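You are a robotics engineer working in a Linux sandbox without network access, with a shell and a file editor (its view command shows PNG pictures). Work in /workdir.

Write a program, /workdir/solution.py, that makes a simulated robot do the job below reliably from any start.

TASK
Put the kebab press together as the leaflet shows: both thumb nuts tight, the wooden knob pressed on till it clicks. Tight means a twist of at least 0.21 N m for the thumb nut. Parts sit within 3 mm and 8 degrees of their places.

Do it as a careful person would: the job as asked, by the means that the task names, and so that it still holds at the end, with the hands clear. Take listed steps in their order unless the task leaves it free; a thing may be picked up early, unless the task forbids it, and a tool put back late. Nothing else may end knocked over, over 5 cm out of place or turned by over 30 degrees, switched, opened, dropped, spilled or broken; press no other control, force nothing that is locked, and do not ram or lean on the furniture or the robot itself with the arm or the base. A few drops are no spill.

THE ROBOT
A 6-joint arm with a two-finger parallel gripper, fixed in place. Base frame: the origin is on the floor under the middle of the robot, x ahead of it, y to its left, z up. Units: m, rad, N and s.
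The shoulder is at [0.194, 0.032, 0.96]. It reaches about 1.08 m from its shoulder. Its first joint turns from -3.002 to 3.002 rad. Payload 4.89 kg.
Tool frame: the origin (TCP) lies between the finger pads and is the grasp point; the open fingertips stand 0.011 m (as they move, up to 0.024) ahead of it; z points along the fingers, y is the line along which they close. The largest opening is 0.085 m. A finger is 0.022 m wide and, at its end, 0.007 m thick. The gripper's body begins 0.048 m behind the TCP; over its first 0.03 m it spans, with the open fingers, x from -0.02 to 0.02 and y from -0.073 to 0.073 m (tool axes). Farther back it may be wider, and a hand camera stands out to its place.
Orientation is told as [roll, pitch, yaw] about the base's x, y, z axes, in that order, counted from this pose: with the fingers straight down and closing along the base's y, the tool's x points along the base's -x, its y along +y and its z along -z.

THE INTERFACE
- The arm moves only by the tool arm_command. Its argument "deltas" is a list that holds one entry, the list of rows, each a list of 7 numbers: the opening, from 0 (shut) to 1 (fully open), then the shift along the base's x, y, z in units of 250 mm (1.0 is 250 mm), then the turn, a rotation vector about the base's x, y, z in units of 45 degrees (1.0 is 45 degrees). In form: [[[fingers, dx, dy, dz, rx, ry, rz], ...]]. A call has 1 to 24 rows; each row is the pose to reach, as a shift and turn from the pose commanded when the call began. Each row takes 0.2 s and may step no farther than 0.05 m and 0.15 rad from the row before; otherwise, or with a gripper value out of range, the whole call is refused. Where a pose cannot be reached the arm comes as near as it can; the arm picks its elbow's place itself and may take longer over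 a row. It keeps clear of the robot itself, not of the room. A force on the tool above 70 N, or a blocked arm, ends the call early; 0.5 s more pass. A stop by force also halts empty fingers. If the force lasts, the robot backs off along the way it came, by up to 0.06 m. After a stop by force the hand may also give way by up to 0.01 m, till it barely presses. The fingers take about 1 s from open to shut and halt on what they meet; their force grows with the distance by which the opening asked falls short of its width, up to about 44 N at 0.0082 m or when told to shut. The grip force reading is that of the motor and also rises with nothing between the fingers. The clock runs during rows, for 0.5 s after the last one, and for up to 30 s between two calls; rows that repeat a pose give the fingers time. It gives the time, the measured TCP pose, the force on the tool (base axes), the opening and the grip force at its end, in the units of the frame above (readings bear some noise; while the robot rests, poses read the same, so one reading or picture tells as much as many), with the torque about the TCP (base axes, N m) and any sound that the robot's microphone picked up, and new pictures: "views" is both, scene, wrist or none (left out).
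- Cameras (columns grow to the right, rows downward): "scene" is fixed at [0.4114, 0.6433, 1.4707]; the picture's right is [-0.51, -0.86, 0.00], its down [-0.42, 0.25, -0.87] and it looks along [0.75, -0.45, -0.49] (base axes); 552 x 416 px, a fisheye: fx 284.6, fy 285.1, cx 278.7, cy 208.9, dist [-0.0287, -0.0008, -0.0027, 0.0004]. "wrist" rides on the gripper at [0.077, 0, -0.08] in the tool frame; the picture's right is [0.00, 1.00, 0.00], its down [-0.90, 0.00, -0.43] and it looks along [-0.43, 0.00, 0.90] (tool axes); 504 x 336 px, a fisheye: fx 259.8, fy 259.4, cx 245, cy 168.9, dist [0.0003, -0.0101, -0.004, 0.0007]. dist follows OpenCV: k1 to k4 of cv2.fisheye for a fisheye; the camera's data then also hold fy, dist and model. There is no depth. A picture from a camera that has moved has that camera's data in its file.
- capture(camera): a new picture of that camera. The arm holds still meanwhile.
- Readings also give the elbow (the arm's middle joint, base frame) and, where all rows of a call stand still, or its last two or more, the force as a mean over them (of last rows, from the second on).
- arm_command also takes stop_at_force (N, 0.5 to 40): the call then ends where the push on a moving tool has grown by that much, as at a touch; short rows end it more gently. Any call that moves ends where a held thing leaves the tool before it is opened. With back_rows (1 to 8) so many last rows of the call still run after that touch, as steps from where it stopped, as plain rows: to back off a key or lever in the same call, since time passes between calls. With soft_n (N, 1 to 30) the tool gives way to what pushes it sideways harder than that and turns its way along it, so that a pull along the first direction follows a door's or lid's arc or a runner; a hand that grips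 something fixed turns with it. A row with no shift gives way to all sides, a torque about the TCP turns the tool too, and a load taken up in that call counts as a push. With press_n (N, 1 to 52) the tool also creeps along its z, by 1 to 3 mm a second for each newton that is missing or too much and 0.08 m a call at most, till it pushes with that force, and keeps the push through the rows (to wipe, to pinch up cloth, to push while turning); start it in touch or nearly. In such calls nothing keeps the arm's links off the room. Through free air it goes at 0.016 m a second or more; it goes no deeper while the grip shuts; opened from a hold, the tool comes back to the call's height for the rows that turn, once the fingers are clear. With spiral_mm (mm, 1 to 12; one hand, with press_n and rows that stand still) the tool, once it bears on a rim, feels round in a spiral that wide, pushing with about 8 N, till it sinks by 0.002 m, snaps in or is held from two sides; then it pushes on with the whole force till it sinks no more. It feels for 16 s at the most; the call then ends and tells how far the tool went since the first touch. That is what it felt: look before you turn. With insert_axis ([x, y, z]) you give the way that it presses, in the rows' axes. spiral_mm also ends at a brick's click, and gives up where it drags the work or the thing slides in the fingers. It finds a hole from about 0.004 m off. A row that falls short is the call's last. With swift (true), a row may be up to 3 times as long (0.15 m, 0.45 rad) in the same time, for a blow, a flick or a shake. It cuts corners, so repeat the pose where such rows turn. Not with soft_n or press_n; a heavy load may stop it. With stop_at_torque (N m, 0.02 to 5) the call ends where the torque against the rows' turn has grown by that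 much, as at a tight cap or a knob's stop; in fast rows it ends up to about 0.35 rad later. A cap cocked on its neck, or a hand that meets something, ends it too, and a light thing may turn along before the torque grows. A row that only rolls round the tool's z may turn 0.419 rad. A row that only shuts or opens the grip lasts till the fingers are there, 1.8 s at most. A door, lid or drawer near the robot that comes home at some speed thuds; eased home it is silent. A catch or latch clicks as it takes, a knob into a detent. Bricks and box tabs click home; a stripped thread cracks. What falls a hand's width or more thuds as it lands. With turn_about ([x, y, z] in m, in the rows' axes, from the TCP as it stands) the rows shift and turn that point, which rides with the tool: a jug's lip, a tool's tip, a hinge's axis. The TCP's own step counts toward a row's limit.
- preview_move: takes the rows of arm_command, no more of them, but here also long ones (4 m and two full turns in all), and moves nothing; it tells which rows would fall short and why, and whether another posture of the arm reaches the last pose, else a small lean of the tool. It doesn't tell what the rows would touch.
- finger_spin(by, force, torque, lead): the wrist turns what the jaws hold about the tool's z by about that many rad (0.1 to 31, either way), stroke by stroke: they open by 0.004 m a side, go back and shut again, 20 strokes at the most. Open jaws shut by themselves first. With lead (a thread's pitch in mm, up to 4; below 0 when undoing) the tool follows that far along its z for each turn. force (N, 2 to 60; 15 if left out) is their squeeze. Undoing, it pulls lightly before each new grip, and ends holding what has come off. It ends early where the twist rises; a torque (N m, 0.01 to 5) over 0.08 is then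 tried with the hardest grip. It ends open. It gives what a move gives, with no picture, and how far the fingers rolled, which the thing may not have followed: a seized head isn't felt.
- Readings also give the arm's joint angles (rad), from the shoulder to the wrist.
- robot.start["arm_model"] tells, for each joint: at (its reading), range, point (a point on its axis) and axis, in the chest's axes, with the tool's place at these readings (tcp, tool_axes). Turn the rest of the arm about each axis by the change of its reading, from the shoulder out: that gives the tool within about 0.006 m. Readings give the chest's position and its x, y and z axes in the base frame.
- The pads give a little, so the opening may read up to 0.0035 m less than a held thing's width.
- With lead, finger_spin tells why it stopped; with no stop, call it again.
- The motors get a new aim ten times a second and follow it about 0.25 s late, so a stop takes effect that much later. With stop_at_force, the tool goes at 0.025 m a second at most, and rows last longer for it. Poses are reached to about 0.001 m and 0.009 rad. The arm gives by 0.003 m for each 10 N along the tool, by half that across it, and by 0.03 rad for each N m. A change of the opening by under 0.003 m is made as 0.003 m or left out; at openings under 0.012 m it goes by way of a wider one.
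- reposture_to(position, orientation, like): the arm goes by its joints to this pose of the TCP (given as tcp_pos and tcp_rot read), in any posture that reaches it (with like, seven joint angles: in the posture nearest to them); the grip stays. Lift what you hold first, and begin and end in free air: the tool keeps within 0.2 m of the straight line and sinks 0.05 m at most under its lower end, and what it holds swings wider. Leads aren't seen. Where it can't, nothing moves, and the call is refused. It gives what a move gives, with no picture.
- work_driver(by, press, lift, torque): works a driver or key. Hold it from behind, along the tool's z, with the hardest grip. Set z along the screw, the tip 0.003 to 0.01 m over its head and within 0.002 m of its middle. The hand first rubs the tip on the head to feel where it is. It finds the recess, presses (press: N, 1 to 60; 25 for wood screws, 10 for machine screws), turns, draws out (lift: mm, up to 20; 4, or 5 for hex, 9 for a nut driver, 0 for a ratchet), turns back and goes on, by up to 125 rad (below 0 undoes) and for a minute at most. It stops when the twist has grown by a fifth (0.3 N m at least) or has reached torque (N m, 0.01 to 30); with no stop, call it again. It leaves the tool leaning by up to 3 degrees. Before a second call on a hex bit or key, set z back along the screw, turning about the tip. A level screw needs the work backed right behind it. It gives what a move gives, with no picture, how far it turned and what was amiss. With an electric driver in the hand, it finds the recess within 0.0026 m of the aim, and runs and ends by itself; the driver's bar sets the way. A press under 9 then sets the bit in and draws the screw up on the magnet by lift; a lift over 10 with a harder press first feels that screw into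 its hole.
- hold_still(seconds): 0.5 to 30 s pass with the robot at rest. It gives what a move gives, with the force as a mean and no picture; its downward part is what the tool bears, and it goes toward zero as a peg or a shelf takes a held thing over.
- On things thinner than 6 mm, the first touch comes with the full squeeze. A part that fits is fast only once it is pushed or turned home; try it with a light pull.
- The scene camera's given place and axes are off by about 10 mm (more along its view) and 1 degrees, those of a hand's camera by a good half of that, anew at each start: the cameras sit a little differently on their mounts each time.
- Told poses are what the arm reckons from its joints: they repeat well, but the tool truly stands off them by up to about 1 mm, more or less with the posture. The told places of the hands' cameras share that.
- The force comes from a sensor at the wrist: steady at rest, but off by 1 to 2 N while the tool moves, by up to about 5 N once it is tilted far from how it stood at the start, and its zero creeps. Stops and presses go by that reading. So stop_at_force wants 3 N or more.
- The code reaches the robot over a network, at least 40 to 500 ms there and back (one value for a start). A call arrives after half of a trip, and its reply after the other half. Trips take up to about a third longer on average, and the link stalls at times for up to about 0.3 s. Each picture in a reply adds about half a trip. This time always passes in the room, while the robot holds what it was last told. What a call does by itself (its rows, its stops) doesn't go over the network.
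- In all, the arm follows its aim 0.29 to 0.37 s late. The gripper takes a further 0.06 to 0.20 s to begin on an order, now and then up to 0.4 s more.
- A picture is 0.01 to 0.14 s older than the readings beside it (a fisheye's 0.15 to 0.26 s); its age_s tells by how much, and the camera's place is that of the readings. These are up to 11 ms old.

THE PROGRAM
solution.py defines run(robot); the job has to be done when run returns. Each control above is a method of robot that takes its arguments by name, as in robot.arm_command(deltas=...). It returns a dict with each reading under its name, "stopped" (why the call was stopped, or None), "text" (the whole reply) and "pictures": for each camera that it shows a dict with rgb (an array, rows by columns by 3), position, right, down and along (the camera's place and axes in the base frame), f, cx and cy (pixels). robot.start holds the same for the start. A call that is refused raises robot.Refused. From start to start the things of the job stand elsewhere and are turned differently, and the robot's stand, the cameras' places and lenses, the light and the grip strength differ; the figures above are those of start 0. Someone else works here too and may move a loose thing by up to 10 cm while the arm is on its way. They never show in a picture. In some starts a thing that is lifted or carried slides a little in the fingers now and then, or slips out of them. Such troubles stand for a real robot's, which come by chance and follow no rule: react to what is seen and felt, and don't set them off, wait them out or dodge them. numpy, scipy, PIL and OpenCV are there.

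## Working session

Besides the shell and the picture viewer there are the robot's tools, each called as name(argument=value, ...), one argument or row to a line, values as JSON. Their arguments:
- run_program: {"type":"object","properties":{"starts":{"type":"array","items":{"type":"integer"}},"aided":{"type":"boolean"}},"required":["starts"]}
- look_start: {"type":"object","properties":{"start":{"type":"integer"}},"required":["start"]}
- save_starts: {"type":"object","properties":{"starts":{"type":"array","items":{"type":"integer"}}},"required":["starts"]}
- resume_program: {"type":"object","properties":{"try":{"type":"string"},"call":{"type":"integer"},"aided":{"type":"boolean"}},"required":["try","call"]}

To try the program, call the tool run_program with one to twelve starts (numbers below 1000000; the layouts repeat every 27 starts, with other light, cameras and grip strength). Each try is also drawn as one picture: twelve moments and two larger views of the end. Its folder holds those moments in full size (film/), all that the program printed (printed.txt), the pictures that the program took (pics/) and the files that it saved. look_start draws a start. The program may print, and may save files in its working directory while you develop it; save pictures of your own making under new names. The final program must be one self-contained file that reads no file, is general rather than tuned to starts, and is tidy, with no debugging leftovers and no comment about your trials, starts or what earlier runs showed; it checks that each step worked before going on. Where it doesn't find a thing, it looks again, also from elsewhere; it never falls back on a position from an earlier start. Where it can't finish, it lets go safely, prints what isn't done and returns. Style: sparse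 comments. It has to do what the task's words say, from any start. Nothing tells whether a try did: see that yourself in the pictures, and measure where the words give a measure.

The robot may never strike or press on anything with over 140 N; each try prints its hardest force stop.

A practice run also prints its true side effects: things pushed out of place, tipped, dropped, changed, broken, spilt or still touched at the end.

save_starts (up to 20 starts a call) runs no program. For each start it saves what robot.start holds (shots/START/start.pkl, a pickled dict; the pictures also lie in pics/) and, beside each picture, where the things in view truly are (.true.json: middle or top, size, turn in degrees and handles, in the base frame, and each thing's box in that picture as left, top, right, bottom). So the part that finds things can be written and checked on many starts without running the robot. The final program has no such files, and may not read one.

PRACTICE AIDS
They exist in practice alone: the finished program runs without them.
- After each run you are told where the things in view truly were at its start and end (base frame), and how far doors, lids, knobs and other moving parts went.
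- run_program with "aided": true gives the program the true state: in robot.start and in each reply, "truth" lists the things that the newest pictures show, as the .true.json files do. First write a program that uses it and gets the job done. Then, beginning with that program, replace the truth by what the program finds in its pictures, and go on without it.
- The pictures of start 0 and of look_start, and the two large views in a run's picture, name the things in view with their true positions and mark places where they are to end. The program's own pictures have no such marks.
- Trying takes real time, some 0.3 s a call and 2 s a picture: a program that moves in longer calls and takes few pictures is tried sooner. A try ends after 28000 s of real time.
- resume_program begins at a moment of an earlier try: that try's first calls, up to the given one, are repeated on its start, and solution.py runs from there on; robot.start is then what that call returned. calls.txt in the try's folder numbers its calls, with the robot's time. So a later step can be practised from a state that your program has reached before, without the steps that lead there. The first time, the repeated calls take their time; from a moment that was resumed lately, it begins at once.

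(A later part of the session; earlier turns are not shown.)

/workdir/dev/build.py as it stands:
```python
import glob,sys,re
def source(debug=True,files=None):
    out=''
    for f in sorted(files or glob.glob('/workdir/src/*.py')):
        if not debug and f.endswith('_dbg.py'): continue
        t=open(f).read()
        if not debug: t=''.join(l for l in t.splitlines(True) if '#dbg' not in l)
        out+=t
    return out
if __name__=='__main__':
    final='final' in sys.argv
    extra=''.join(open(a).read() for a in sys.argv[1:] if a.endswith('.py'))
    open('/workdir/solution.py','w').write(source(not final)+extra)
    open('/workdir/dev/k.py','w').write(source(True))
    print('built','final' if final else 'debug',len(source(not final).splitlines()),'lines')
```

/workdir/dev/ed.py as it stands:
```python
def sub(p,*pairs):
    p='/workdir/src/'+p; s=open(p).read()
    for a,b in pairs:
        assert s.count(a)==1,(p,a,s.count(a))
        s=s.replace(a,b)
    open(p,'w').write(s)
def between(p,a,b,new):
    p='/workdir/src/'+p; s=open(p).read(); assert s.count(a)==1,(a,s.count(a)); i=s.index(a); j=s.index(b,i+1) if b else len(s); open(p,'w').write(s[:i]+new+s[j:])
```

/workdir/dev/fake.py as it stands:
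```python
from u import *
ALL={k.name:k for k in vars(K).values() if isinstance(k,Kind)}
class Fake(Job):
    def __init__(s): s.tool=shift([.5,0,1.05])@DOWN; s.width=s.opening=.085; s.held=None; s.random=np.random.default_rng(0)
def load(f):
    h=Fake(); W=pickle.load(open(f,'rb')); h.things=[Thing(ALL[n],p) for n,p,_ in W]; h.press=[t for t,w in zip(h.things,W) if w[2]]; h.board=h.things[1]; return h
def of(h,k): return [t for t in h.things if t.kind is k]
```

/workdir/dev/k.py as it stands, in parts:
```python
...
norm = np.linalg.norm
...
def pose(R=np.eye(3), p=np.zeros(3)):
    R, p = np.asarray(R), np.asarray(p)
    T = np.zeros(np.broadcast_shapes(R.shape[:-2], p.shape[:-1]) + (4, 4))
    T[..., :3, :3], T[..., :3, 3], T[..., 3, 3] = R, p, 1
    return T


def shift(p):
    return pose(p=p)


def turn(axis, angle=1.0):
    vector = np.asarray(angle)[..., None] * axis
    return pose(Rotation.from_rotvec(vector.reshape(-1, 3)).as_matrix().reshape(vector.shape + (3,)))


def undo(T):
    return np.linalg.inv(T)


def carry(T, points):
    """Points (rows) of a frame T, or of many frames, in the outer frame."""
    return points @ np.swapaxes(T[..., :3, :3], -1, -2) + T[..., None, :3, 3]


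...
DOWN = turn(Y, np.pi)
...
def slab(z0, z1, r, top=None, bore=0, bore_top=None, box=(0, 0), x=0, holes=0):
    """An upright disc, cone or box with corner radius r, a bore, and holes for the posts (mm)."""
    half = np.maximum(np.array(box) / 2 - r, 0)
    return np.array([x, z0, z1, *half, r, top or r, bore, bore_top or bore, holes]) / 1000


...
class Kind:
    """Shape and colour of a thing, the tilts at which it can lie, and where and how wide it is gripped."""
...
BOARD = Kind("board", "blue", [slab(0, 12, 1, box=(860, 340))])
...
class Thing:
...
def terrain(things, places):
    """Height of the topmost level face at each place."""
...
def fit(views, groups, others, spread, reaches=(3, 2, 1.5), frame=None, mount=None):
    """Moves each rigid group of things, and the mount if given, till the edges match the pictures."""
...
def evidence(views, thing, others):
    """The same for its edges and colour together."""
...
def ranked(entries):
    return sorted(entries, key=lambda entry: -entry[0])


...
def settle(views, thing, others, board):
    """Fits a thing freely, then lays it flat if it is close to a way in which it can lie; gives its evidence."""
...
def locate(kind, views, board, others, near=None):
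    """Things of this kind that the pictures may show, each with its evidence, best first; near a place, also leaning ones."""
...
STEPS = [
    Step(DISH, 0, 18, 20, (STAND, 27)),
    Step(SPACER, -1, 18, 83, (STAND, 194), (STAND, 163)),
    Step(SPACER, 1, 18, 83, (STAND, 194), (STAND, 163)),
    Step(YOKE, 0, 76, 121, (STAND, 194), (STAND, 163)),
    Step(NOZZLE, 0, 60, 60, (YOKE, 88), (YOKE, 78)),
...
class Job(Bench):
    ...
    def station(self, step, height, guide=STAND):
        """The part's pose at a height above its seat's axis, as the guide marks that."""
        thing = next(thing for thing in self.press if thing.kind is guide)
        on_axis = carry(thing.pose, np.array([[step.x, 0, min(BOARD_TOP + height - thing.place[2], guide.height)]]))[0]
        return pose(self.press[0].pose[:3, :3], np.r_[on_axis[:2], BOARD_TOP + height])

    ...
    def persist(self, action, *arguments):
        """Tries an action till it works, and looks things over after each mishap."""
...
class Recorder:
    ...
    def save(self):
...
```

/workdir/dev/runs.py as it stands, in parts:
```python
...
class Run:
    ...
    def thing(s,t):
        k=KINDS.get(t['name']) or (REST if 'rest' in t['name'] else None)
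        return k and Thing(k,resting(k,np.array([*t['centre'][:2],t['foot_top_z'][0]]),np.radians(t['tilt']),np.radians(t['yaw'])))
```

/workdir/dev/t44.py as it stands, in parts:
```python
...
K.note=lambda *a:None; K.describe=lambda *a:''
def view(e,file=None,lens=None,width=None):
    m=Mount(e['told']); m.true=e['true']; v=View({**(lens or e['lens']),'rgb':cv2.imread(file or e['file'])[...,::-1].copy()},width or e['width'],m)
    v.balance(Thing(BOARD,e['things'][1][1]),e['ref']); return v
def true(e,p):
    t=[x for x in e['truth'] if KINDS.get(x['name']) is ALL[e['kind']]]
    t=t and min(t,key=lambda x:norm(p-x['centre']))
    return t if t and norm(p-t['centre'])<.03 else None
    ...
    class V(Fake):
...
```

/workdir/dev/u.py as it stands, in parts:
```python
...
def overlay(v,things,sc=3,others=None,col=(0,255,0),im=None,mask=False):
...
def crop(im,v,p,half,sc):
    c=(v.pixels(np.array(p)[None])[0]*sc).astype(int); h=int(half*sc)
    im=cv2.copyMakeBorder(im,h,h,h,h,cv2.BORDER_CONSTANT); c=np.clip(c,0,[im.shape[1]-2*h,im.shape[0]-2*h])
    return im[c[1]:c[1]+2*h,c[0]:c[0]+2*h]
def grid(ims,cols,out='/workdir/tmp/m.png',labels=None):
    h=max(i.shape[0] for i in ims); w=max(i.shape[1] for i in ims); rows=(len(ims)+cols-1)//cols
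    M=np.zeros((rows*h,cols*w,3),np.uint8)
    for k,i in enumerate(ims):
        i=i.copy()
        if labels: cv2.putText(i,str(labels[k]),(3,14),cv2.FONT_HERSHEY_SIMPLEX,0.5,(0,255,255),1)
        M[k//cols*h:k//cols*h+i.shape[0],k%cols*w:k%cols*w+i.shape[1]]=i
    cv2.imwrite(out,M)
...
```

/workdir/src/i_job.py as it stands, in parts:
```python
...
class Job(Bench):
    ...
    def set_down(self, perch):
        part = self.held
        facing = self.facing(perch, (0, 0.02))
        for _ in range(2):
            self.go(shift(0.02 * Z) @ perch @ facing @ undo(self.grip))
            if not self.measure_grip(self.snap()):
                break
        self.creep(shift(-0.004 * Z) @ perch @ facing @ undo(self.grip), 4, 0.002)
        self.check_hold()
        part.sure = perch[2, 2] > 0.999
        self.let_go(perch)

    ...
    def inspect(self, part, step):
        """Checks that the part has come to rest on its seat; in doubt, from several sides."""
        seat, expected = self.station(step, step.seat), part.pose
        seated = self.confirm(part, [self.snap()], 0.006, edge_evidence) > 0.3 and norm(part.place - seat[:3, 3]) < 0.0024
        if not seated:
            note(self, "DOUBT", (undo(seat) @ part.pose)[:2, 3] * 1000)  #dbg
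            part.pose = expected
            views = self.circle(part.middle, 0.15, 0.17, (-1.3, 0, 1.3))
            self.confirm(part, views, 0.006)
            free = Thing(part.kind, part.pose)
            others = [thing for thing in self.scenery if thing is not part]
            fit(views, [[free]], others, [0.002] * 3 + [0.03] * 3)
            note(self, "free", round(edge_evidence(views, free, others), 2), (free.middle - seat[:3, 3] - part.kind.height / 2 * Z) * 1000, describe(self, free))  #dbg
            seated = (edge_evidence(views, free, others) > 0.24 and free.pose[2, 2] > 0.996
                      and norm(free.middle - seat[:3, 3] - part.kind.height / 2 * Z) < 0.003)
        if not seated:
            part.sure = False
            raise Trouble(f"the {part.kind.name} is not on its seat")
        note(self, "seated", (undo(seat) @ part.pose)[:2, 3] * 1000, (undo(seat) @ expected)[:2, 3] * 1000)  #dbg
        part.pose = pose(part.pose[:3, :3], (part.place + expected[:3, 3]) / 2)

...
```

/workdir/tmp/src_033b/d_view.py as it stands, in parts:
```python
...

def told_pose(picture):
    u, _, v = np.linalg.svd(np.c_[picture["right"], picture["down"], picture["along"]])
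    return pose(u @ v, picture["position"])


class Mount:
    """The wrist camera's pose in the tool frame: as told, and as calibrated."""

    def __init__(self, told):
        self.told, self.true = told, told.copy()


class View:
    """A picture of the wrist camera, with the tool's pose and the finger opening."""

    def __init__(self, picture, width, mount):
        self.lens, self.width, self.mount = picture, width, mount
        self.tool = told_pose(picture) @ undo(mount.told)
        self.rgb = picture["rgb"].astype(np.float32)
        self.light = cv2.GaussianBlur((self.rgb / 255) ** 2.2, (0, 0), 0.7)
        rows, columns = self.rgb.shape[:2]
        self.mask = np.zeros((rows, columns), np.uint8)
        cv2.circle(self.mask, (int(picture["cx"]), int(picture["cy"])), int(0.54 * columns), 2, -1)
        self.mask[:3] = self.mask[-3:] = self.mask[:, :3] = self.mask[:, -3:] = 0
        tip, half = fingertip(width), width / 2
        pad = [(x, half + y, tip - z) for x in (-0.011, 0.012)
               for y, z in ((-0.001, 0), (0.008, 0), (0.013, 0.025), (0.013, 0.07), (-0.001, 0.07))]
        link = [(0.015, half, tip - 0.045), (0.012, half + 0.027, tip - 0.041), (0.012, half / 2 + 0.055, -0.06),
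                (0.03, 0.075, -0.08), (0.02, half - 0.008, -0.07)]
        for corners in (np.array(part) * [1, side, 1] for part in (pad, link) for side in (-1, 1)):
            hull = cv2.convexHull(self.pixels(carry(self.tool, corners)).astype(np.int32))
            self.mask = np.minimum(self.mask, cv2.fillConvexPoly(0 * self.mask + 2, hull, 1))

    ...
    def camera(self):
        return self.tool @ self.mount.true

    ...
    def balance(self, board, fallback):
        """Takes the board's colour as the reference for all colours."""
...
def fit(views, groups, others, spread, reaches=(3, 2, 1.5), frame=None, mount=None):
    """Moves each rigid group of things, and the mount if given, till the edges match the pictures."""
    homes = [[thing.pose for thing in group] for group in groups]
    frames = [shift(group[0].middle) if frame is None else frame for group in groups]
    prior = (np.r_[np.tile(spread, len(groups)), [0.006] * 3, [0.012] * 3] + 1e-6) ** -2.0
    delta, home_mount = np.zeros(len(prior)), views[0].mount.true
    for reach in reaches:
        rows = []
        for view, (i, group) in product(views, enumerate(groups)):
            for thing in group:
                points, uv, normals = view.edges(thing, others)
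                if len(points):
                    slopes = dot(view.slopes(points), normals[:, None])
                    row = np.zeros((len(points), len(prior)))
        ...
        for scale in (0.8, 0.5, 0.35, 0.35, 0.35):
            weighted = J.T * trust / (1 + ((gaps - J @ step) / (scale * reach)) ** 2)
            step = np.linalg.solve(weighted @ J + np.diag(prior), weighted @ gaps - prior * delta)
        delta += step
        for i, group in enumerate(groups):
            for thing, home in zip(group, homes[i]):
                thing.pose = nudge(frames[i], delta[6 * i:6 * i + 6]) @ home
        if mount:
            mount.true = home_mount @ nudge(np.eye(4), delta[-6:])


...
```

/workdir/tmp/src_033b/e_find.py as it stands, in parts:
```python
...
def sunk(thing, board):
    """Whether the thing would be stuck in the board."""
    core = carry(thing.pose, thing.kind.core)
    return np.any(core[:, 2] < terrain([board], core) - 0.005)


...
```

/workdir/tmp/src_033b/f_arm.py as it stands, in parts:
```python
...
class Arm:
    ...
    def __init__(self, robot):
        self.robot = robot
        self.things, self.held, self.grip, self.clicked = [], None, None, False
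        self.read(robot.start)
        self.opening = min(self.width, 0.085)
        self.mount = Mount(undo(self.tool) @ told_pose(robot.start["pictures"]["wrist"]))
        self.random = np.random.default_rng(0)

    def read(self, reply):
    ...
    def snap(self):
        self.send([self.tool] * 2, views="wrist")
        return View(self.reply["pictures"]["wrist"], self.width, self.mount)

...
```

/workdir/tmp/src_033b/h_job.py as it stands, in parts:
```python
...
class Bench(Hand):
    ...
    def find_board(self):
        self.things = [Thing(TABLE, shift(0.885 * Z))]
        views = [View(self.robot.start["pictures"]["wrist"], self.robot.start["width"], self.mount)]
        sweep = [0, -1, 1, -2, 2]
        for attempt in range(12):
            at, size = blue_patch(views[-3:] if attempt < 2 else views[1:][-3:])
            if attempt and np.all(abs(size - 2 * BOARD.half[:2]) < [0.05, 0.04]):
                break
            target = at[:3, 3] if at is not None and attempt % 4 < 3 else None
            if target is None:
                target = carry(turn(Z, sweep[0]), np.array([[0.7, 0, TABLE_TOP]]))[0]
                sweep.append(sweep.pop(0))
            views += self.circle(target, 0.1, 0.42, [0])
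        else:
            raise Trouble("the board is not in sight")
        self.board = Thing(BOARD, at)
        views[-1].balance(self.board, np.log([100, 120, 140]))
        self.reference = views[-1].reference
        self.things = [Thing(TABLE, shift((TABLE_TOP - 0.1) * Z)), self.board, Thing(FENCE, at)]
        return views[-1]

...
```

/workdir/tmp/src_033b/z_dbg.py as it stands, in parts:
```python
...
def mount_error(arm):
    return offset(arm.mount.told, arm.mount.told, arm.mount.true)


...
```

```bash
cd /workdir/dev; export OMP_NUM_THREADS=1 OPENBLAS_NUM_THREADS=1; cat > e.py <<'EOF'
from ed import *
between('d_view.py','def told_pose','class View','''class Mount:
    """The wrist camera's pose in the tool frame, shared by all pictures so that it can be calibrated."""

    def __init__(self, picture, tool):
        u, _, v = np.linalg.svd(np.c_[picture["right"], picture["down"], picture["along"]])
        self.pose = undo(tool) @ pose(u @ v, picture["position"])
        self.told = self.pose  #dbg


''')
sub('d_view.py',('''    def __init__(self, picture, width, mount):
        self.lens, self.width, self.mount = picture, width, mount
        self.tool = told_pose(picture) @ undo(mount.told)
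''','''    def __init__(self, picture, tool, width, mount):
        self.lens, self.tool, self.width, self.mount = picture, tool, width, mount
'''),('return self.tool @ self.mount.true','return self.tool @ self.mount.pose'),('views[0].mount.true','views[0].mount.pose'),('mount.true = home','mount.pose = home'))
sub('f_arm.py',('''        self.mount = Mount(undo(self.tool) @ told_pose(robot.start["pictures"]["wrist"]))
''','''        self.mount = Mount(robot.start["pictures"]["wrist"], self.tool)
        self.first_view = View(robot.start["pictures"]["wrist"], self.tool, self.width, self.mount)
'''),('View(self.reply["pictures"]["wrist"], self.width','View(self.reply["pictures"]["wrist"], self.tool, self.width'),('self.mount.true','self.mount.pose'))
sub('h_job.py',('[View(self.robot.start["pictures"]["wrist"], self.robot.start["width"], self.mount)]','[self.first_view]'))
sub('z_dbg.py',('arm.mount.true','arm.mount.pose'))
sub('i_job.py',('''        part.sure = perch[2, 2] > 0.999
''','''        part.sure = False
'''))
EOF
python3 e.py; grep -n "told\|mount.true" ../src/*.py
python3 - <<'EOF'
s=open('t44.py').read()
a=s.index('def view('); b=s.index('def true(')
s=s[:a]+'''def told_pose(p):
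    u,_,v=np.linalg.svd(np.c_[p["right"],p["down"],p["along"]]); return pose(u@v,p["position"])
REG={}
def reg(name):
    """tool-frame part and base-frame part of the gap between told camera and tcp reading; tool pose by picture place"""
    if name not in REG:
        log=json.load(open('/workdir/runs/%s/log.json'%name)); A=[];B=[];by={}
        for n,k,r in log:
            if isinstance(r,str) or 'wrist' not in r['pictures']: continue
            A.append(pose(Rotation.from_euler("xyz", r["tcp_rot"]).as_matrix(), r["tcp_pos"]) @ DOWN); B.append(told_pose(r['pictures']['wrist'])); by[tuple(r['pictures']['wrist']['position'])]=A[-1]
        A=np.array(A);B=np.array(B); V=B@undo(undo(A[0])@B[0])
        dp=(V-A)[:,:3,3]; dr=Rotation.from_matrix(V[:,:3,:3]@A[:,:3,:3].transpose(0,2,1)).as_rotvec()
        J=np.concatenate([A[:,:3,:3],np.tile(np.eye(3),(len(A),1,1))],2).reshape(-1,6)
        x=np.linalg.lstsq(J,dp.ravel(),rcond=None)[0]; y=np.linalg.lstsq(J,dr.ravel(),rcond=None)[0]
        REG[name]=shift(x[:3])@turn(y[:3]),x[3:],by
    return REG[name]
class M: pass
def view(e,file=None,lens=None,width=None):
    lens=lens or e['lens']; D,c,by=reg(e['run']); m=M(); m.pose=D@e['true']
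    v=View({**lens,'rgb':cv2.imread(file or e['file'])[...,::-1].copy()},by[tuple(lens['position'])],width or e['width'],m)
    v.balance(Thing(BOARD,e['things'][1][1]),e['ref']); return v
'''+s[b:]
open('t44.py','w').write(s)
EOF
time timeout 570 python3 t44.py; cat ../tmp/grabC.txt | wc -l
```

```text
../src/d_view.py:35:        self.told = self.pose  #dbg
../src/z_dbg.py:52:    return offset(arm.mount.told, arm.mount.told, arm.mount.pose)
../src/z_dbg.py:71:        job.dice, job.tossed = np.random.default_rng(int(job.mount.told[:3, 3].sum() * 1e7) % 100000), set()
now 471 rms 1.56 >2.5 6 >3.5 4 >5 4 tilt>2.5 17 slid 25
    [('32__95', 223, 'pist', 1, -6), ('32__95', 231, 'pist', 1, -6), ('34_106', 43, 'dish', 17, -11), ('34_106', 45, 'dish', 17, -13)]
weak.5 471 rms 1.56 >2.5 6 >3.5 4 >5 4 tilt>2.5 17 slid 25
    [('32__95', 223, 'pist', 1, -6), ('32__95', 231, 'pist', 1, -6), ('34_106', 43, 'dish', 17, -10), ('34_106', 45, 'dish', 17, -12)]
weak.5 pen25 471 rms 1.95 >2.5 4 >3.5 4 >5 4 tilt>2.5 17 slid 21
    [('32__95', 223, 'pist', 1, -6), ('32__95', 231, 'pist', 1, -6), ('34_106', 43, 'dish', 22, -15), ('34_106', 45, 'dish', 22, -17)]
7
real	5m59.332s
user	5m1.594s
sys	0m50.885s
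```

```bash
cd /workdir/dev; export OMP_NUM_THREADS=1 OPENBLAS_NUM_THREADS=1; cat > t48.py <<'EOF'
"""recorded close-ups, run again"""
from t44 import *
def cases(kinds=None):
    for f in sorted(glob.glob('/workdir/tmp/grips/*.pkl')):
        seen=[]
        for e in pickle.load(open(f,'rb')):
            if e['what']!='close_up' or kinds and e['kind'] not in kinds or not e['shots']: continue
            t=true(e,Thing(ALL[e['kind']],e['pose']).middle)
            if not t or any(t['centre']==s for s in seen): continue
            seen.append(t['centre']); yield e,t
def redo(e):
    c=reg(e['run'])[1]; h=Fake(); h.things=[Thing(ALL[n],shift(-c)@p) for n,p in e['things']]; h.board=h.things[1]
    views=[view(e,*s) for s in e['shots']]; thing=Thing(ALL[e['kind']],shift(-c)@e['pose'])
    found=K.locate(thing.kind,views,h.board,h.scenery,thing.middle)
    return ranked(found+[(K.settle(views,thing,h.scenery,h.board),thing)]),views,h
def tilt(T): return np.degrees(np.arccos(T[2,2].clip(-1,1)))
def show(s,x,t):
    d=abs(tilt(x.pose)-t['tilt']); d=min(d,abs(180-tilt(x.pose)-t['tilt'])) if x.kind.flips else d; err=(x.middle-t['centre'])*1000
    return '%.2f t%.0f %s%s'%(s,tilt(x.pose),err.round(1),' BAD'*int(d>10 or norm(err)>3))
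if __name__=='__main__':
    for e,t in cases(sys.argv[1:]):
        F,_,_=redo(e); k=ALL[e['kind']]
        print(e['run'],e['c'],e['kind'],'tt',t['tilt'],'z',t['centre'][2],'| was',show(e['found'][0][0],Thing(k,e['found'][0][1]),t),'| now',show(*F[0],t),'|',[(round(float(s),2),round(tilt(x.pose))) for s,x in F[1:4]],flush=True)
EOF
time timeout 570 python3 t48.py "thumb nut" nozzle
```

```text
030_start54 102 nozzle tt 0 z 0.78 | was 0.59 t0 [1.1 0.  0. ] | now 0.59 t0 [-0.2 -0.4  0. ] | [(0.59, 0)]
030_start64 191 thumb nut tt 0 z 0.76 | was 0.48 t0 [ 1.3 -0.  -0. ] | now 0.49 t0 [ 0.4  0.1 -0. ] | [(0.49, 0), (0.19, 90)]
031_start72 102 nozzle tt 0 z 0.78 | was 0.57 t0 [-1.   0.2 -0. ] | now 0.58 t0 [ 0.   0.8 -0. ] | [(0.58, 0)]
031_start78 158 nozzle tt 0 z 0.78 | was 0.60 t0 [ 0.9 -0.3 -0. ] | now 0.60 t0 [-0.  -0.3 -0. ] | [(0.6, 0)]
034_start102 476 thumb nut tt 132 z 0.776 | was 0.34 t44 [-2.9 -2.3 -2.5] BAD | now 0.33 t44 [-2.  -3.4 -2.5] BAD | [(0.32, 49), (0.32, 49), (0.32, 136)]
034_start102 636 thumb nut tt 180 z 0.937 | was 0.37 t3 [-0.8  0.9 -3.3] BAD | now 0.37 t2 [-0.1 -0.1 -3.4] BAD | [(0.35, 180), (0.35, 180), (0.35, 180)]
034_start105 153 nozzle tt 60 z 0.789 | was 0.35 t59 [1.1 1.  0.3] | now 0.34 t59 [0.1 0.1 0.4] | [(0.23, 37), (0.23, 35), (0.22, 35)]
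real	0m35.245s
user	0m34.415s
sys	0m0.196s
```

```bash
cd /workdir/dev; export OMP_NUM_THREADS=1 OPENBLAS_NUM_THREADS=1; cat > e.py <<'EOF'
from ed import *
sub('e_find.py',('''    core = carry(thing.pose, thing.kind.core)
    return np.any(core[:, 2] < terrain([board], core) - 0.005)
''','''    body, core = carry(thing.pose, thing.kind.body), carry(thing.pose, thing.kind.core)
    return np.any(body[:, 2] < terrain([board], core) - 0.003)
'''))
EOF
python3 e.py; time timeout 575 python3 t48.py | cut -c1-170 | sed 's/_start/_/; s/  */ /g'
```

```text
030_54 102 nozzle tt 0 z 0.78 | was 0.59 t0 [1.1 0. 0. ] | now 0.59 t0 [-0.2 -0.4 0. ] | [(0.59, 0)]
030_54 274 knob tt 0 z 0.77 | was 0.57 t0 [ 0.3 0.1 -0. ] | now 0.60 t0 [-0.8 -0.6 -0.1] | [(0.6, 0), (0.37, 64)]
030_58 265 knob tt 0 z 0.77 | was 0.53 t0 [-0.1 0.9 -0. ] | now 0.55 t0 [-0.4 -0.5 -0.2] | [(0.55, 0)]
030_60 30 dish tt 0 z 0.764 | was 0.40 t0 [-0.5 -1. -0.5] | now 0.39 t0 [-0.2 -0.4 -0.6] | [(0.39, 0), (0.39, 0), (0.39, 0)]
030_60 255 knob tt 0 z 0.77 | was 0.56 t0 [-0.5 -0.8 -0. ] | now 0.60 t0 [ 0. -0.4 -0.1] | [(0.6, 0), (0.36, 64)]
030_61 30 dish tt 0 z 0.764 | was 0.42 t0 [-0.6 0.3 -0.5] | now 0.42 t0 [-0.7 -0.2 -0.7] | [(0.42, 0), (0.42, 0), (0.42, 0)]
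030_61 265 knob tt 0 z 0.77 | was 0.58 t0 [ 0.1 0.9 -0. ] | now 0.57 t0 [ 0.5 0.4 -0.2] | [(0.57, 0), (0.34, 64)]
030_61 307 knob tt 180 z 0.77 | was 0.47 t180 [-0.2 -0. 0. ] | now 0.52 t180 [-0.2 -0.1 -0.2] | [(0.52, 180), (0.27, 64)]
030_61 329 knob tt 63 z 0.773 | was 0.40 t64 [ 0.1 1.2 -1. ] | now 0.46 t64 [ 0.3 -0.3 -0.6] | [(0.3, 0), (0.16, 64)]
030_62 30 dish tt 0 z 0.764 | was 0.37 t0 [ 0.8 -0.4 -0.5] | now 0.37 t0 [ 0. 0.1 -0.8] | [(0.37, 0), (0.37, 0), (0.37, 0)]
030_62 264 knob tt 0 z 0.77 | was 0.55 t0 [ 1.1 -0.7 -0. ] | now 0.57 t0 [ 0.2 0. -0.3] | [(0.56, 0)]
030_64 31 dish tt 0 z 0.764 | was 0.39 t0 [ 0.7 -0.1 -0.5] | now 0.39 t0 [-0.2 -0.3 -0.5] | [(0.39, 0), (0.39, 0), (0.39, 0)]
030_64 191 thumb nut tt 0 z 0.76 | was 0.48 t0 [ 1.3 -0. -0. ] | now 0.49 t0 [ 0.4 0.1 -0. ] | [(0.49, 0), (0.19, 90)]
030_64 257 collar tt 26 z 0.754 | was 0.52 t25 [ 1.2 -0.2 0.1] | now 0.51 t25 [ 0. -0.3 0.3] | [(0.5, 25), (0.23, 90)]
030_64 283 knob tt 0 z 0.77 | was 0.60 t0 [ 0.8 -0. -0. ] | now 0.59 t0 [ 0. -0. 0.] | [(0.58, 0), (0.34, 64)]
030_65 367 knob tt 0 z 0.77 | was 0.56 t0 [-1.2 0.6 -0. ] | now 0.61 t0 [-0.1 0. -0.1] | [(0.61, 0)]
031_66 253 knob tt 180 z 0.758 | was 0.36 t180 [-0.2 1.6 0. ] | now 0.42 t180 [ 0. 1.1 -0. ] | [(0.42, 180), (0.24, 64)]
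031_66 299 knob tt 63 z 0.773 | was 0.38 t64 [-0.6 0.9 -1. ] | now 0.46 t64 [ 0.1 0.4 -0.5] | [(0.46, 64), (0.26, 0)]
031_67 145 piston tt 0 z 0.814 | was 0.49 t0 [0.2 0. 0.5] | now 0.50 t0 [0.5 0.7 0.4] | [(0.5, 0)]
031_67 274 knob tt 0 z 0.77 | was 0.55 t0 [-0.8 -0.6 -0. ] | now 0.55 t0 [ 0.2 0. -0.1] | [(0.55, 0)]
031_72 102 nozzle tt 0 z 0.78 | was 0.57 t0 [-1. 0.2 -0. ] | now 0.58 t0 [ 0. 0.8 -0. ] | [(0.58, 0)]
031_72 266 knob tt 0 z 0.77 | was 0.59 t0 [-1.4 0. -0. ] | now 0.60 t0 [ 0.1 0.4 -0.3] | [(0.59, 0), (0.37, 64)]
031_73 228 collar tt 0 z 0.76 | was 0.53 t0 [ 1.1 -0.8 0. ] | now 0.54 t0 [ 1. 0.5 -0.1] | [(0.54, 0)]
031_73 252 knob tt 0 z 0.77 | was 0.53 t0 [ 1. -1.3 -0. ] | now 0.54 t0 [ 0.8 -0.2 -0.1] | [(0.54, 0), (0.32, 64)]
031_75 31 dish tt 0 z 0.764 | was 0.39 t0 [-1.1 0.3 -0.5] | now 0.39 t0 [-0.1 0.8 -0.7] | [(0.39, 0), (0.39, 0), (0.39, 0)]
031_75 256 knob tt 0 z 0.77 | was 0.47 t0 [-1.2 0.3 -0. ] | now 0.50 t0 [ 0.3 0.6 -0.2] | [(0.49, 0), (0.31, 64)]
031_76 254 knob tt 0 z 0.77 | was 0.48 t0 [-0.4 -0.2 -0. ] | now 0.52 t0 [ 1.1 -1. -0.1] | [(0.52, 0)]
031_77 230 collar tt 33 z 0.755 | was 0.48 t30 [ 1.6 -0.3 -0.2] | now 0.47 t30 [ 0.3 0.1 -0.2] | [(0.47, 30), (0.2, 90), (0.18, 0)]
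031_77 254 knob tt 0 z 0.77 | was 0.56 t0 [ 1.2 -0.7 -0. ] | now 0.61 t0 [ 0.4 -0.6 -0.3] | [(0.6, 0), (0.34, 64)]
031_78 90 yoke tt 0 z 0.772 | was 0.62 t0 [ 1.5 -0.5 -0. ] | now 0.61 t0 [ 0.8 -0.3 -0. ] | [(0.61, 0), (0.12, 0)]
031_78 133 yoke tt 0 z 0.772 | was 0.61 t0 [ 1.1 -0.7 0. ] | now 0.62 t0 [ 0.2 -0.5 0. ] | [(0.62, 0), (0.13, 0)]
031_78 158 nozzle tt 0 z 0.78 | was 0.60 t0 [ 0.9 -0.3 -0. ] | now 0.60 t0 [-0. -0.3 -0. ] | [(0.6, 0)]
031_78 186 barrel tt 0 z 0.789 | was 0.48 t0 [ 0.8 -0.9 0.5] | now 0.49 t0 [-0. -0.5 0.4] | [(0.49, 0)]
031_78 228 crossbar tt 0 z 0.773 | was 0.59 t0 [ 2. -0.5 0. ] | now 0.58 t0 [ 1. -0.4 -0. ] | [(0.58, 0)]
031_78 307 collar tt 33 z 0.755 | was 0.50 t30 [ 2.1 -0.9 -0.2] | now 0.50 t30 [ 1.4 -0.5 -0.2] | [(0.5, 30), (0.15, 90)]
031_78 332 knob tt 0 z 0.77 | was 0.58 t0 [ 0.4 -0. -0. ] | now 0.62 t0 [-0.2 -0.2 -0.1] | [(0.62, 0), (0.37, 64)]
031_79 31 dish tt 0 z 0.764 | was 0.36 t0 [ 1.1 -1. -0.5] | now 0.36 t0 [-0.1 -0. -0.7] | [(0.35, 0), (0.35, 0), (0.35, 0)]
031_79 276 knob tt 0 z 0.77 | was 0.56 t0 [ 1.1 -0.6 -0. ] | now 0.56 t0 [-0. -0.1 -0.2] | [(0.56, 0), (0.32, 64)]
032_14 242 knob tt 0 z 0.77 | was 0.53 t0 [ 0.8 0.7 -0. ] | now 0.53 t0 [ 0.3 -0.1 -0.2] | [(0.53, 0), (0.32, 64)]
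032_41 104 spacer tt 90 z 0.765 | was 0.36 t90 [-1.2 -1.4 -0.7] | now 0.37 t90 [-0.2 -0.4 -0.9] | [(0.37, 90), (0.37, 90), (0.37, 90)]
032_41 295 knob tt 0 z 0.77 | was 0.52 t0 [-1.1 -0.5 -0. ] | now 0.54 t0 [ 0. -0.1 -0.2] | [(0.54, 0)]
032_68 285 knob tt 0 z 0.77 | was 0.53 t0 [ 0.3 -0. -0. ] | now 0.54 t0 [0.6 0.2 0. ] | [(0.53, 0)]
032_95 348 collar tt 0 z 0.76 | was 0.57 t0 [ 1.3 -1.1 -0. ] | now 0.58 t0 [ 0.8 -0.6 -0.1] | [(0.58, 0)]
032_95 371 knob tt 0 z 0.77 | was 0.52 t0 [ 0.7 -0.4 -0. ] | now 0.55 t0 [ 0.2 -0.3 -0.1] | [(0.55, 0), (0.32, 64)]
032_95 408 knob tt 0 z 0.77 | was 0.57 t0 [ 0.7 -0.2 -0. ] | now 0.60 t0 [ 0.3 -0.1 -0.1] | [(0.6, 0), (0.35, 64)]
032_95 451 knob tt 180 z 0.77 | was 0.46 t0 [ 0.8 -0.3 -12. ] BAD | now 0.46 t180 [ 0.3 -0.1 -0.1] | [(0.45, 180), (0.23, 64)]
032_95 528 knob tt 63 z 0.761 | was 0.39 t64 [ 0.7 -0.9 -1. ] | now 0.46 t64 [-0.3 -0.2 -0.4] | [(0.45, 64), (0.28, 0)]
033_81 329 collar tt 146 z 0.767 | was 0.43 t30 [ 0.8 1.1 -0.2] | now 0.44 t30 [ 0.6 0.3 -0.3] | [(0.44, 30), (0.24, 16)]
033_81 354 knob tt 0 z 0.77 | was 0.57 t0 [0.7 0.6 0. ] | now 0.57 t0 [ 0.4 -0.2 -0.1] | [(0.57, 0), (0.33, 64)]
033_83 28 dish tt 0 z 0.764 | was 0.41 t0 [ 1.2 -1. -0.5] | now 0.41 t0 [ 0. -0.4 -0.7] | [(0.41, 0), (0.41, 0), (0.41, 0)]
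033_83 125 barrel tt 0 z 0.789 | was 0.44 t0 [1.5 0.1 0.5] | now 0.44 t0 [0.3 0.4 0.3] | [(0.44, 0)]
033_83 193 piston tt 99 z 0.768 | was 0.24 t99 [5.2 2.9 1. ] BAD | now 0.34 t99 [0.1 0.6 0.8] | [(0.25, 99), (0.14, 0), (0.09, 18)]
033_85 111 spacer tt 91 z 0.782 | was 0.41 t90 [-0.9 1.5 0.3] | now 0.42 t90 [0.2 0.8 0.2] | [(0.42, 90), (0.06, 0)]
033_85 364 knob tt 0 z 0.77 | was 0.55 t0 [-0.7 1.3 0. ] | now 0.54 t0 [ 0.5 0.4 -0.1] | [(0.54, 0)]
033_85 408 knob tt 63 z 0.773 | was 0.48 t64 [-0.9 1. -0.4] | now 0.48 t64 [ 0.5 0.1 -0.5] | [(0.48, 64), (0.31, 0)]
033_87 32 dish tt 0 z 0.764 | was 0.39 t0 [ 0.7 -0.1 -0.5] | now 0.39 t0 [ 0.8 -0.8 -0.6] | [(0.38, 0), (0.38, 0), (0.38, 0)]
033_87 395 crossbar tt 90 z 0.783 | was 0.46 t90 [0.3 1.4 0.6] | now 0.49 t90 [ 0.5 0.5 -0.1] | [(0.12, 0)]
033_93 347 knob tt 180 z 0.758 | was 0.42 t180 [-1. 2.4 -0. ] | now 0.41 t180 [-1. 1.3 -0. ] | [(0.41, 180), (0.4, 180), (0.4, 180)]
033_93 371 knob tt 63 z 0.773 | was 0.54 t64 [-0.9 1.3 -0.4] | now 0.53 t64 [-0.7 0.2 -0.6] | [(0.32, 0), (0.15, 72)]
034_102 33 dish tt 0 z 0.764 | was 0.39 t0 [-0.9 0.3 -0.5] | now 0.39 t0 [-0.2 -0.6 -0.7] | [(0.39, 0), (0.39, 0), (0.39, 0)]
034_102 370 piston tt 99 z 0.768 | was 0.38 t99 [-0.6 0.7 1. ] | now 0.37 t99 [0.5 0. 0.8] | [(0.32, 99), (0.18, 99), (0.18, 99)]
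034_102 476 thumb nut tt 132 z 0.776 | was 0.34 t44 [-2.9 -2.3 -2.5] BAD | now 0.33 t44 [-2. -3.4 -2.5] BAD | [(0.32, 49), (0.32, 49), (0.32, 136)]
034_102 636 thumb nut tt 180 z 0.937 | was 0.37 t3 [-0.8 0.9 -3.3] BAD | now 0.37 t2 [-0.1 -0.1 -3.4] BAD | [(0.35, 180), (0.35, 180), (0.35, 180)]
034_103 288 knob tt 0 z 0.77 | was 0.55 t0 [1.9 0.2 0. ] | now 0.54 t0 [ 0.8 -0.4 0. ] | [(0.54, 0)]
034_104 93 spacer tt 50 z 0.78 | was 0.42 t49 [-0. -1.2 0.6] | now 0.41 t49 [ 0.3 -0.1 0.8] | [(0.41, 49), (0.4, 49), (0.4, 49)]
034_104 136 spacer tt 90 z 0.753 | was 0.39 t90 [-0.1 -1.2 -0.7] | now 0.41 t90 [ 0.5 0.1 -0.7] | [(0.41, 90), (0.41, 90), (0.41, 90)]
034_104 175 spacer tt 90 z 0.765 | was 0.45 t90 [-0.2 -0.9 -0.7] | now 0.44 t90 [ 0.3 0.4 -0.8] | [(0.44, 90)]
034_104 217 spacer tt 90 z 0.765 | was 0.44 t90 [ 0.3 -1.2 -0.7] | now 0.43 t90 [ 0.8 0.2 -0.8] | [(0.43, 90)]
034_104 259 spacer tt 90 z 0.765 | was 0.45 t90 [-0.1 -0.6 -0.7] | now 0.46 t90 [ 0.3 0.3 -0.8] | [(0.46, 90)]
034_104 523 collar tt 33 z 0.755 | was 0.44 t30 [ 0. -0.2 -0.2] | now 0.45 t30 [ 0.5 0.8 -0.2] | [(0.45, 30), (0.19, 0), (0.14, 90)]
034_104 551 knob tt 0 z 0.77 | was 0.57 t0 [ 0.2 -0.9 0. ] | now 0.57 t0 [ 0.7 0.2 -0.1] | [(0.56, 0)]
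034_104 604 knob tt 159 z 0.773 | was 0.40 t160 [-0.1 -1.3 0.5] | now 0.39 t161 [ 0.4 -0.2 0.5] | [(0.39, 161), (0.31, 64), (0.25, 173)]
034_104 627 knob tt 63 z 0.773 | was 0.51 t64 [ 0.5 -1.3 -0.4] | now 0.52 t64 [ 0.7 -0.3 -0.5] | [(0.52, 64), (0.34, 0)]
034_105 153 nozzle tt 60 z 0.789 | was 0.35 t59 [1.1 1. 0.3] | now 0.34 t59 [0.1 0.1 0.4] | [(0.23, 37), (0.23, 35), (0.22, 35)]
034_105 376 collar tt 33 z 0.755 | was 0.49 t30 [ 1.6 0.7 -0.2] | now 0.48 t30 [ 0.8 0.1 -0.2] | [(0.48, 30), (0.14, 89)]
034_105 402 knob tt 0 z 0.77 | was 0.56 t0 [0.7 0.6 0. ] | now 0.56 t0 [-0.1 0.1 -0.2] | [(0.56, 0), (0.34, 64)]
034_106 344 knob tt 0 z 0.77 | was 0.62 t0 [1.5 2. 0. ] | now 0.63 t0 [ 1. 1. -0.2] | [(0.62, 0), (0.38, 64)]
034_106 389 knob tt 63 z 0.773 | was 0.40 t64 [ 0.8 1.5 -0.4] | now 0.40 t64 [ 0.5 0.5 -0.6] | [(0.4, 64), (0.4, 64), (0.4, 64)]
034_107 31 dish tt 0 z 0.764 | was 0.38 t0 [-0.6 1.2 -0.5] | now 0.37 t0 [-0.1 0.2 -0.7] | [(0.37, 0), (0.37, 0), (0.37, 0)]
034_107 73 dish tt 0 z 0.764 | was 0.37 t0 [-0.8 1.1 -0.5] | now 0.37 t0 [ 0. 0.5 -0.7] | [(0.37, 0), (0.37, 0), (0.37, 0)]
034_107 120 spacer tt 90 z 0.753 | was 0.39 t90 [-1.2 1.5 -0.7] | now 0.40 t90 [-0.5 0.2 -0.7] | [(0.4, 90), (0.4, 90), (0.4, 90)]
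034_107 139 spacer tt 90 z 0.765 | was 0.43 t90 [-0.7 1.7 -0.7] | now 0.44 t90 [ 0.1 0.4 -0.9] | [(0.1, 90)]
034_107 358 crossbar tt 90 z 0.783 | was 0.46 t90 [-0.5 1. -0.1] | now 0.45 t90 [ 0.2 -0.3 -0.1] | [(0.45, 90)]
034_107 383 crossbar tt 180 z 0.759 | was 0.58 t0 [-0.7 1.1 0. ] | now 0.58 t0 [-0.1 -0.1 -0.2] | [(0.58, 0)]
034_107 462 crossbar tt 180 z 0.759 | was 0.58 t0 [-0.8 1.6 0. ] | now 0.58 t0 [-0.1 0.5 -0.2] | [(0.58, 0)]
034_107 668 knob tt 180 z 0.758 | was 0.44 t180 [-0.2 0.8 0. ] | now 0.45 t180 [ 0.5 -0.3 0. ] | [(0.45, 180)]
034_107 695 knob tt 102 z 0.776 | was 0.39 t104 [-0.4 1.2 0.7] | now 0.39 t104 [0.3 0.2 0.6] | [(0.39, 104), (0.29, 94), (0.29, 31)]
034_107 739 knob tt 102 z 0.776 | was 0.39 t103 [-0.6 0.9 1. ] | now 0.39 t103 [ 0.4 -0.4 0.8] | [(0.39, 103), (0.39, 103), (0.39, 103)]
034_107 803 knob tt 180 z 0.758 | was 0.46 t180 [-0.4 0.6 0. ] | now 0.47 t180 [ 0.3 -0.6 0. ] | [(0.47, 180)]
034_107 892 knob tt 180 z 0.758 | was 0.46 t180 [-0.9 1.1 0. ] | now 0.47 t180 [-0.2 -0.1 0. ] | [(0.47, 180), (0.26, 64)]
034_107 905 knob tt 180 z 0.758 | was 0.47 t180 [-1.1 1.4 0. ] | now 0.47 t180 [-0.3 0.3 0. ] | [(0.47, 180), (0.25, 64)]
034_107 919 knob tt 180 z 0.758 | was 0.45 t180 [-0.7 0.8 0. ] | now 0.46 t180 [-0.2 -0.5 0. ] | [(0.46, 180), (0.27, 0), (0.25, 64)]
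034_107 1064 knob tt 180 z 0.758 | was 0.47 t180 [-0.7 0.7 0. ] | now 0.47 t180 [-0. -0.4 0. ] | [(0.47, 180)]
real	5m20.243s
user	5m18.883s
sys	0m0.544s
```

```bash
cd /workdir/dev; export OMP_NUM_THREADS=1 OPENBLAS_NUM_THREADS=1; cat > t49.py <<'EOF'
from t48 import *
ims=[]
for e,t in cases(['thumb nut']):
    if e['run']!='034_start102': continue
    F,views,h=redo(e); x=[x for s,x in F if tilt(x.pose)>120][0]
    for v in views:
        ims.append(crop(overlay(v,[],7),v,x.middle,32,7))
    for v in views:
        ims.append(crop(overlay(v,[x],7),v,x.middle,32,7))
grid(ims,3)
EOF
python3 t49.py
```

```text
(no output)
```

View /workdir/tmp/m.png

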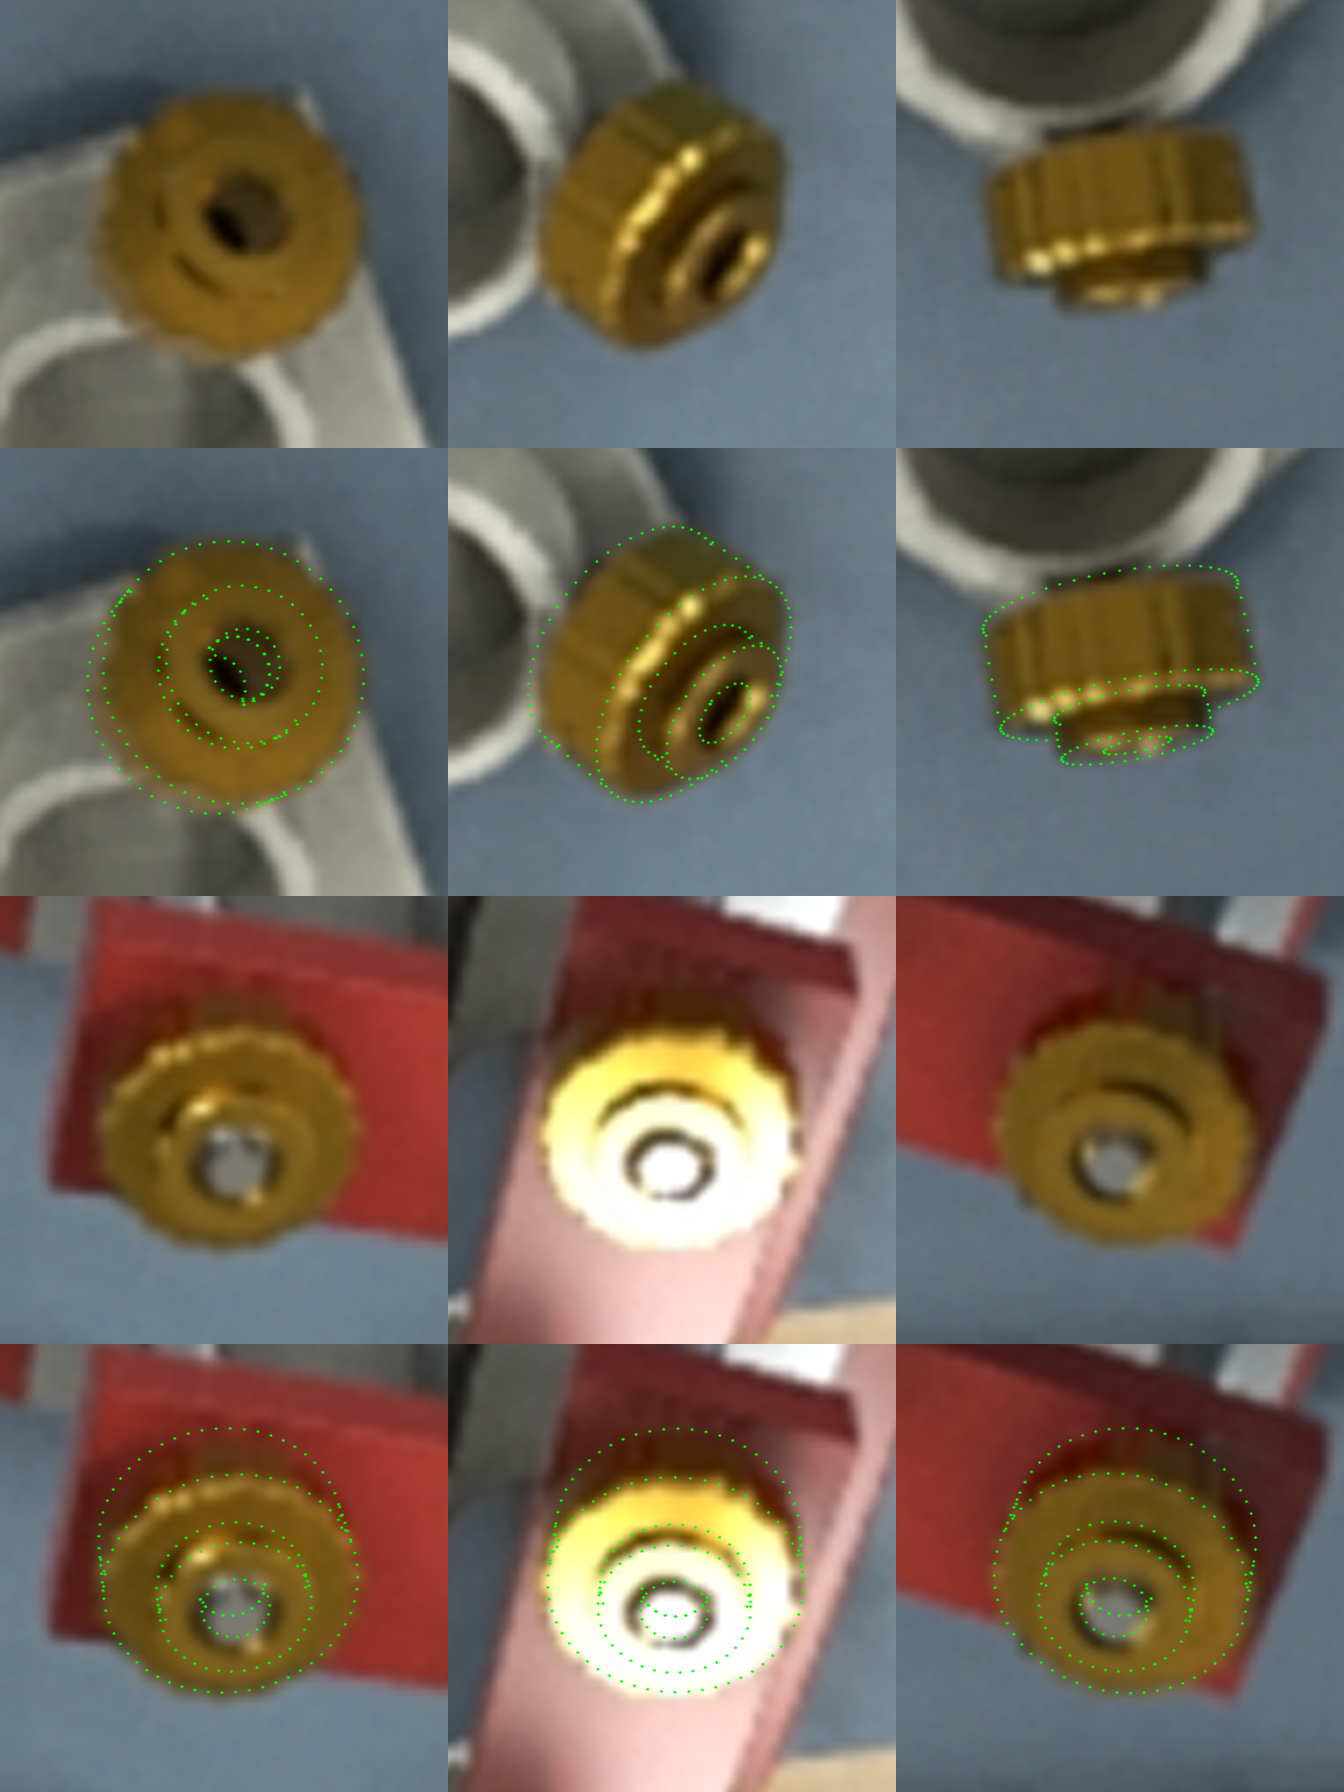

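```bash
cd /workdir/dev; export OMP_NUM_THREADS=1 OPENBLAS_NUM_THREADS=1; cat > t50.py <<'EOF'
from t48 import *
C=[]
for e,t in cases(['thumb nut']):
    F,views,h=redo(e); x=[x for s,x in F if (tilt(x.pose)>120)==(t['tilt']>120)][0]; C.append((views,h,x,t))
for hub,r,R,b in ((4.5,8.5,14.5,3.8),(4,8,14.5,3.8),(4,8,14.5,4.3),(4,8,14.2,4.3),(4,8,14,4.3),(4.5,7.7,14.2,4.3),(4,7.7,14.2,4.6)):
    k=Kind('thumb nut','brass',[slab(0,hub,r,bore=b),slab(hub,16,R,bore=b)],(0,90,180)); row=[]
    for views,h,x,t in C:
        y=Thing(k,x.pose); fit(views,[[y]],h.scenery,[.004,.004,.003,.1,.1,.1],(3,2,2,1.5)); row.append(show(evidence(views,y,h.scenery),y,t))
    print(hub,r,R,b,row)
EOF
python3 t50.py
```

```text
4.5 8.5 14.5 3.8 ['0.57 t3 [ 0.4  0.2 -0.6]', '0.49 t2 [ 0.2 -0.  -0.1]', '0.35 t136 [-0.3 -0.9  0.9]', '0.35 t179 [ 0.  -0.   0.6]']
4 8 14.5 3.8 ['0.57 t2 [ 0.4  0.1 -0.4]', '0.49 t2 [0.3 0.  0.1]', '0.33 t136 [-0.6 -1.1  0.7]', '0.34 t178 [-0.1 -0.2  0.2]']
4 8 14.5 4.3 ['0.54 t3 [ 0.2  0.1 -0.3]', '0.47 t2 [ 0.1 -0.1 -0.1]', '0.33 t136 [-0.5 -1.2  0.6]', '0.34 t178 [-0.2 -0.2  0.1]']
4 8 14.2 4.3 ['0.56 t2 [ 0.3  0.2 -0.3]', '0.49 t1 [ 0.  -0.   0.1]', '0.33 t136 [-0.5 -1.2  0.8]', '0.34 t176 [-0.2 -0.3  0.6]']
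4 8 14 4.3 ['0.55 t2 [ 0.3  0.2 -0.3]', '0.48 t1 [-0.1  0.   0.2]', '0.32 t136 [-0.5 -1.2  0.9]', '0.33 t176 [-0.2 -0.4  0.8]']
4.5 7.7 14.2 4.3 ['0.55 t3 [ 0.2  0.1 -0.4]', '0.49 t2 [-0.  -0.  -0.1]', '0.33 t136 [-0.4 -0.9  1.2]', '0.34 t175 [-0.3 -0.3  0.8]']
4 7.7 14.2 4.6 ['0.54 t3 [ 0.2  0.2 -0.5]', '0.46 t2 [ 0.  -0.  -0.2]', '0.32 t136 [-0.5 -1.3  0.8]', '0.34 t176 [-0.2 -0.3  0.6]']
```

```bash
cd /workdir; export OMP_NUM_THREADS=1 OPENBLAS_NUM_THREADS=1; cat > dev/resume.py <<'EOF'


DONE, DROP = 7, 0


def run(robot):
    robot = Recorder(robot)
    job = Job(robot)
    todo = STEPS[:DONE]

    def spot(kind, views, least=0.3):
        step = next((s for s in todo if s.kind is kind), None)
        if step is None:
            return Job.spot(job, kind, views, least)
        todo.remove(step)
        part = Thing(kind, job.station(step, step.seat))
        job.things.append(part)
        job.press.append(part)

    job.spot = spot
    try:
        job.persist(job.survey)
        for step in STEPS[DONE:DONE + 1]:
            job.persist(job.put, step)
    except Trouble:
        print("Not done")
    finally:
        robot.save()
EOF
python3 dev/build.py dev/resume.py; python3 - <<'EOF'
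import json
for n,a,b in (('034_start107',355,380),('034_start102',470,486),('034_start107',800,812)):
    log=json.load(open('/workdir/runs/%s/log.json'%n)); print(n,[i for i in range(a,b) if not isinstance(log[i][2],str) and log[i][2]['pictures']])
EOF
sed -n '364,367p' runs/034_start107/calls.txt | cut -c1-150
```

```text
built debug 1785 lines
034_start107 [356, 358, 361, 363, 365, 374, 376, 378]
034_start102 [470, 472, 474, 476, 480, 482, 484]
034_start107 [801, 803, 806, 808, 810]
364 1105.8 s arm_command
365 1107.0 s arm_command
366 1110.5 s arm_command
367 1113.7 s arm_command
```

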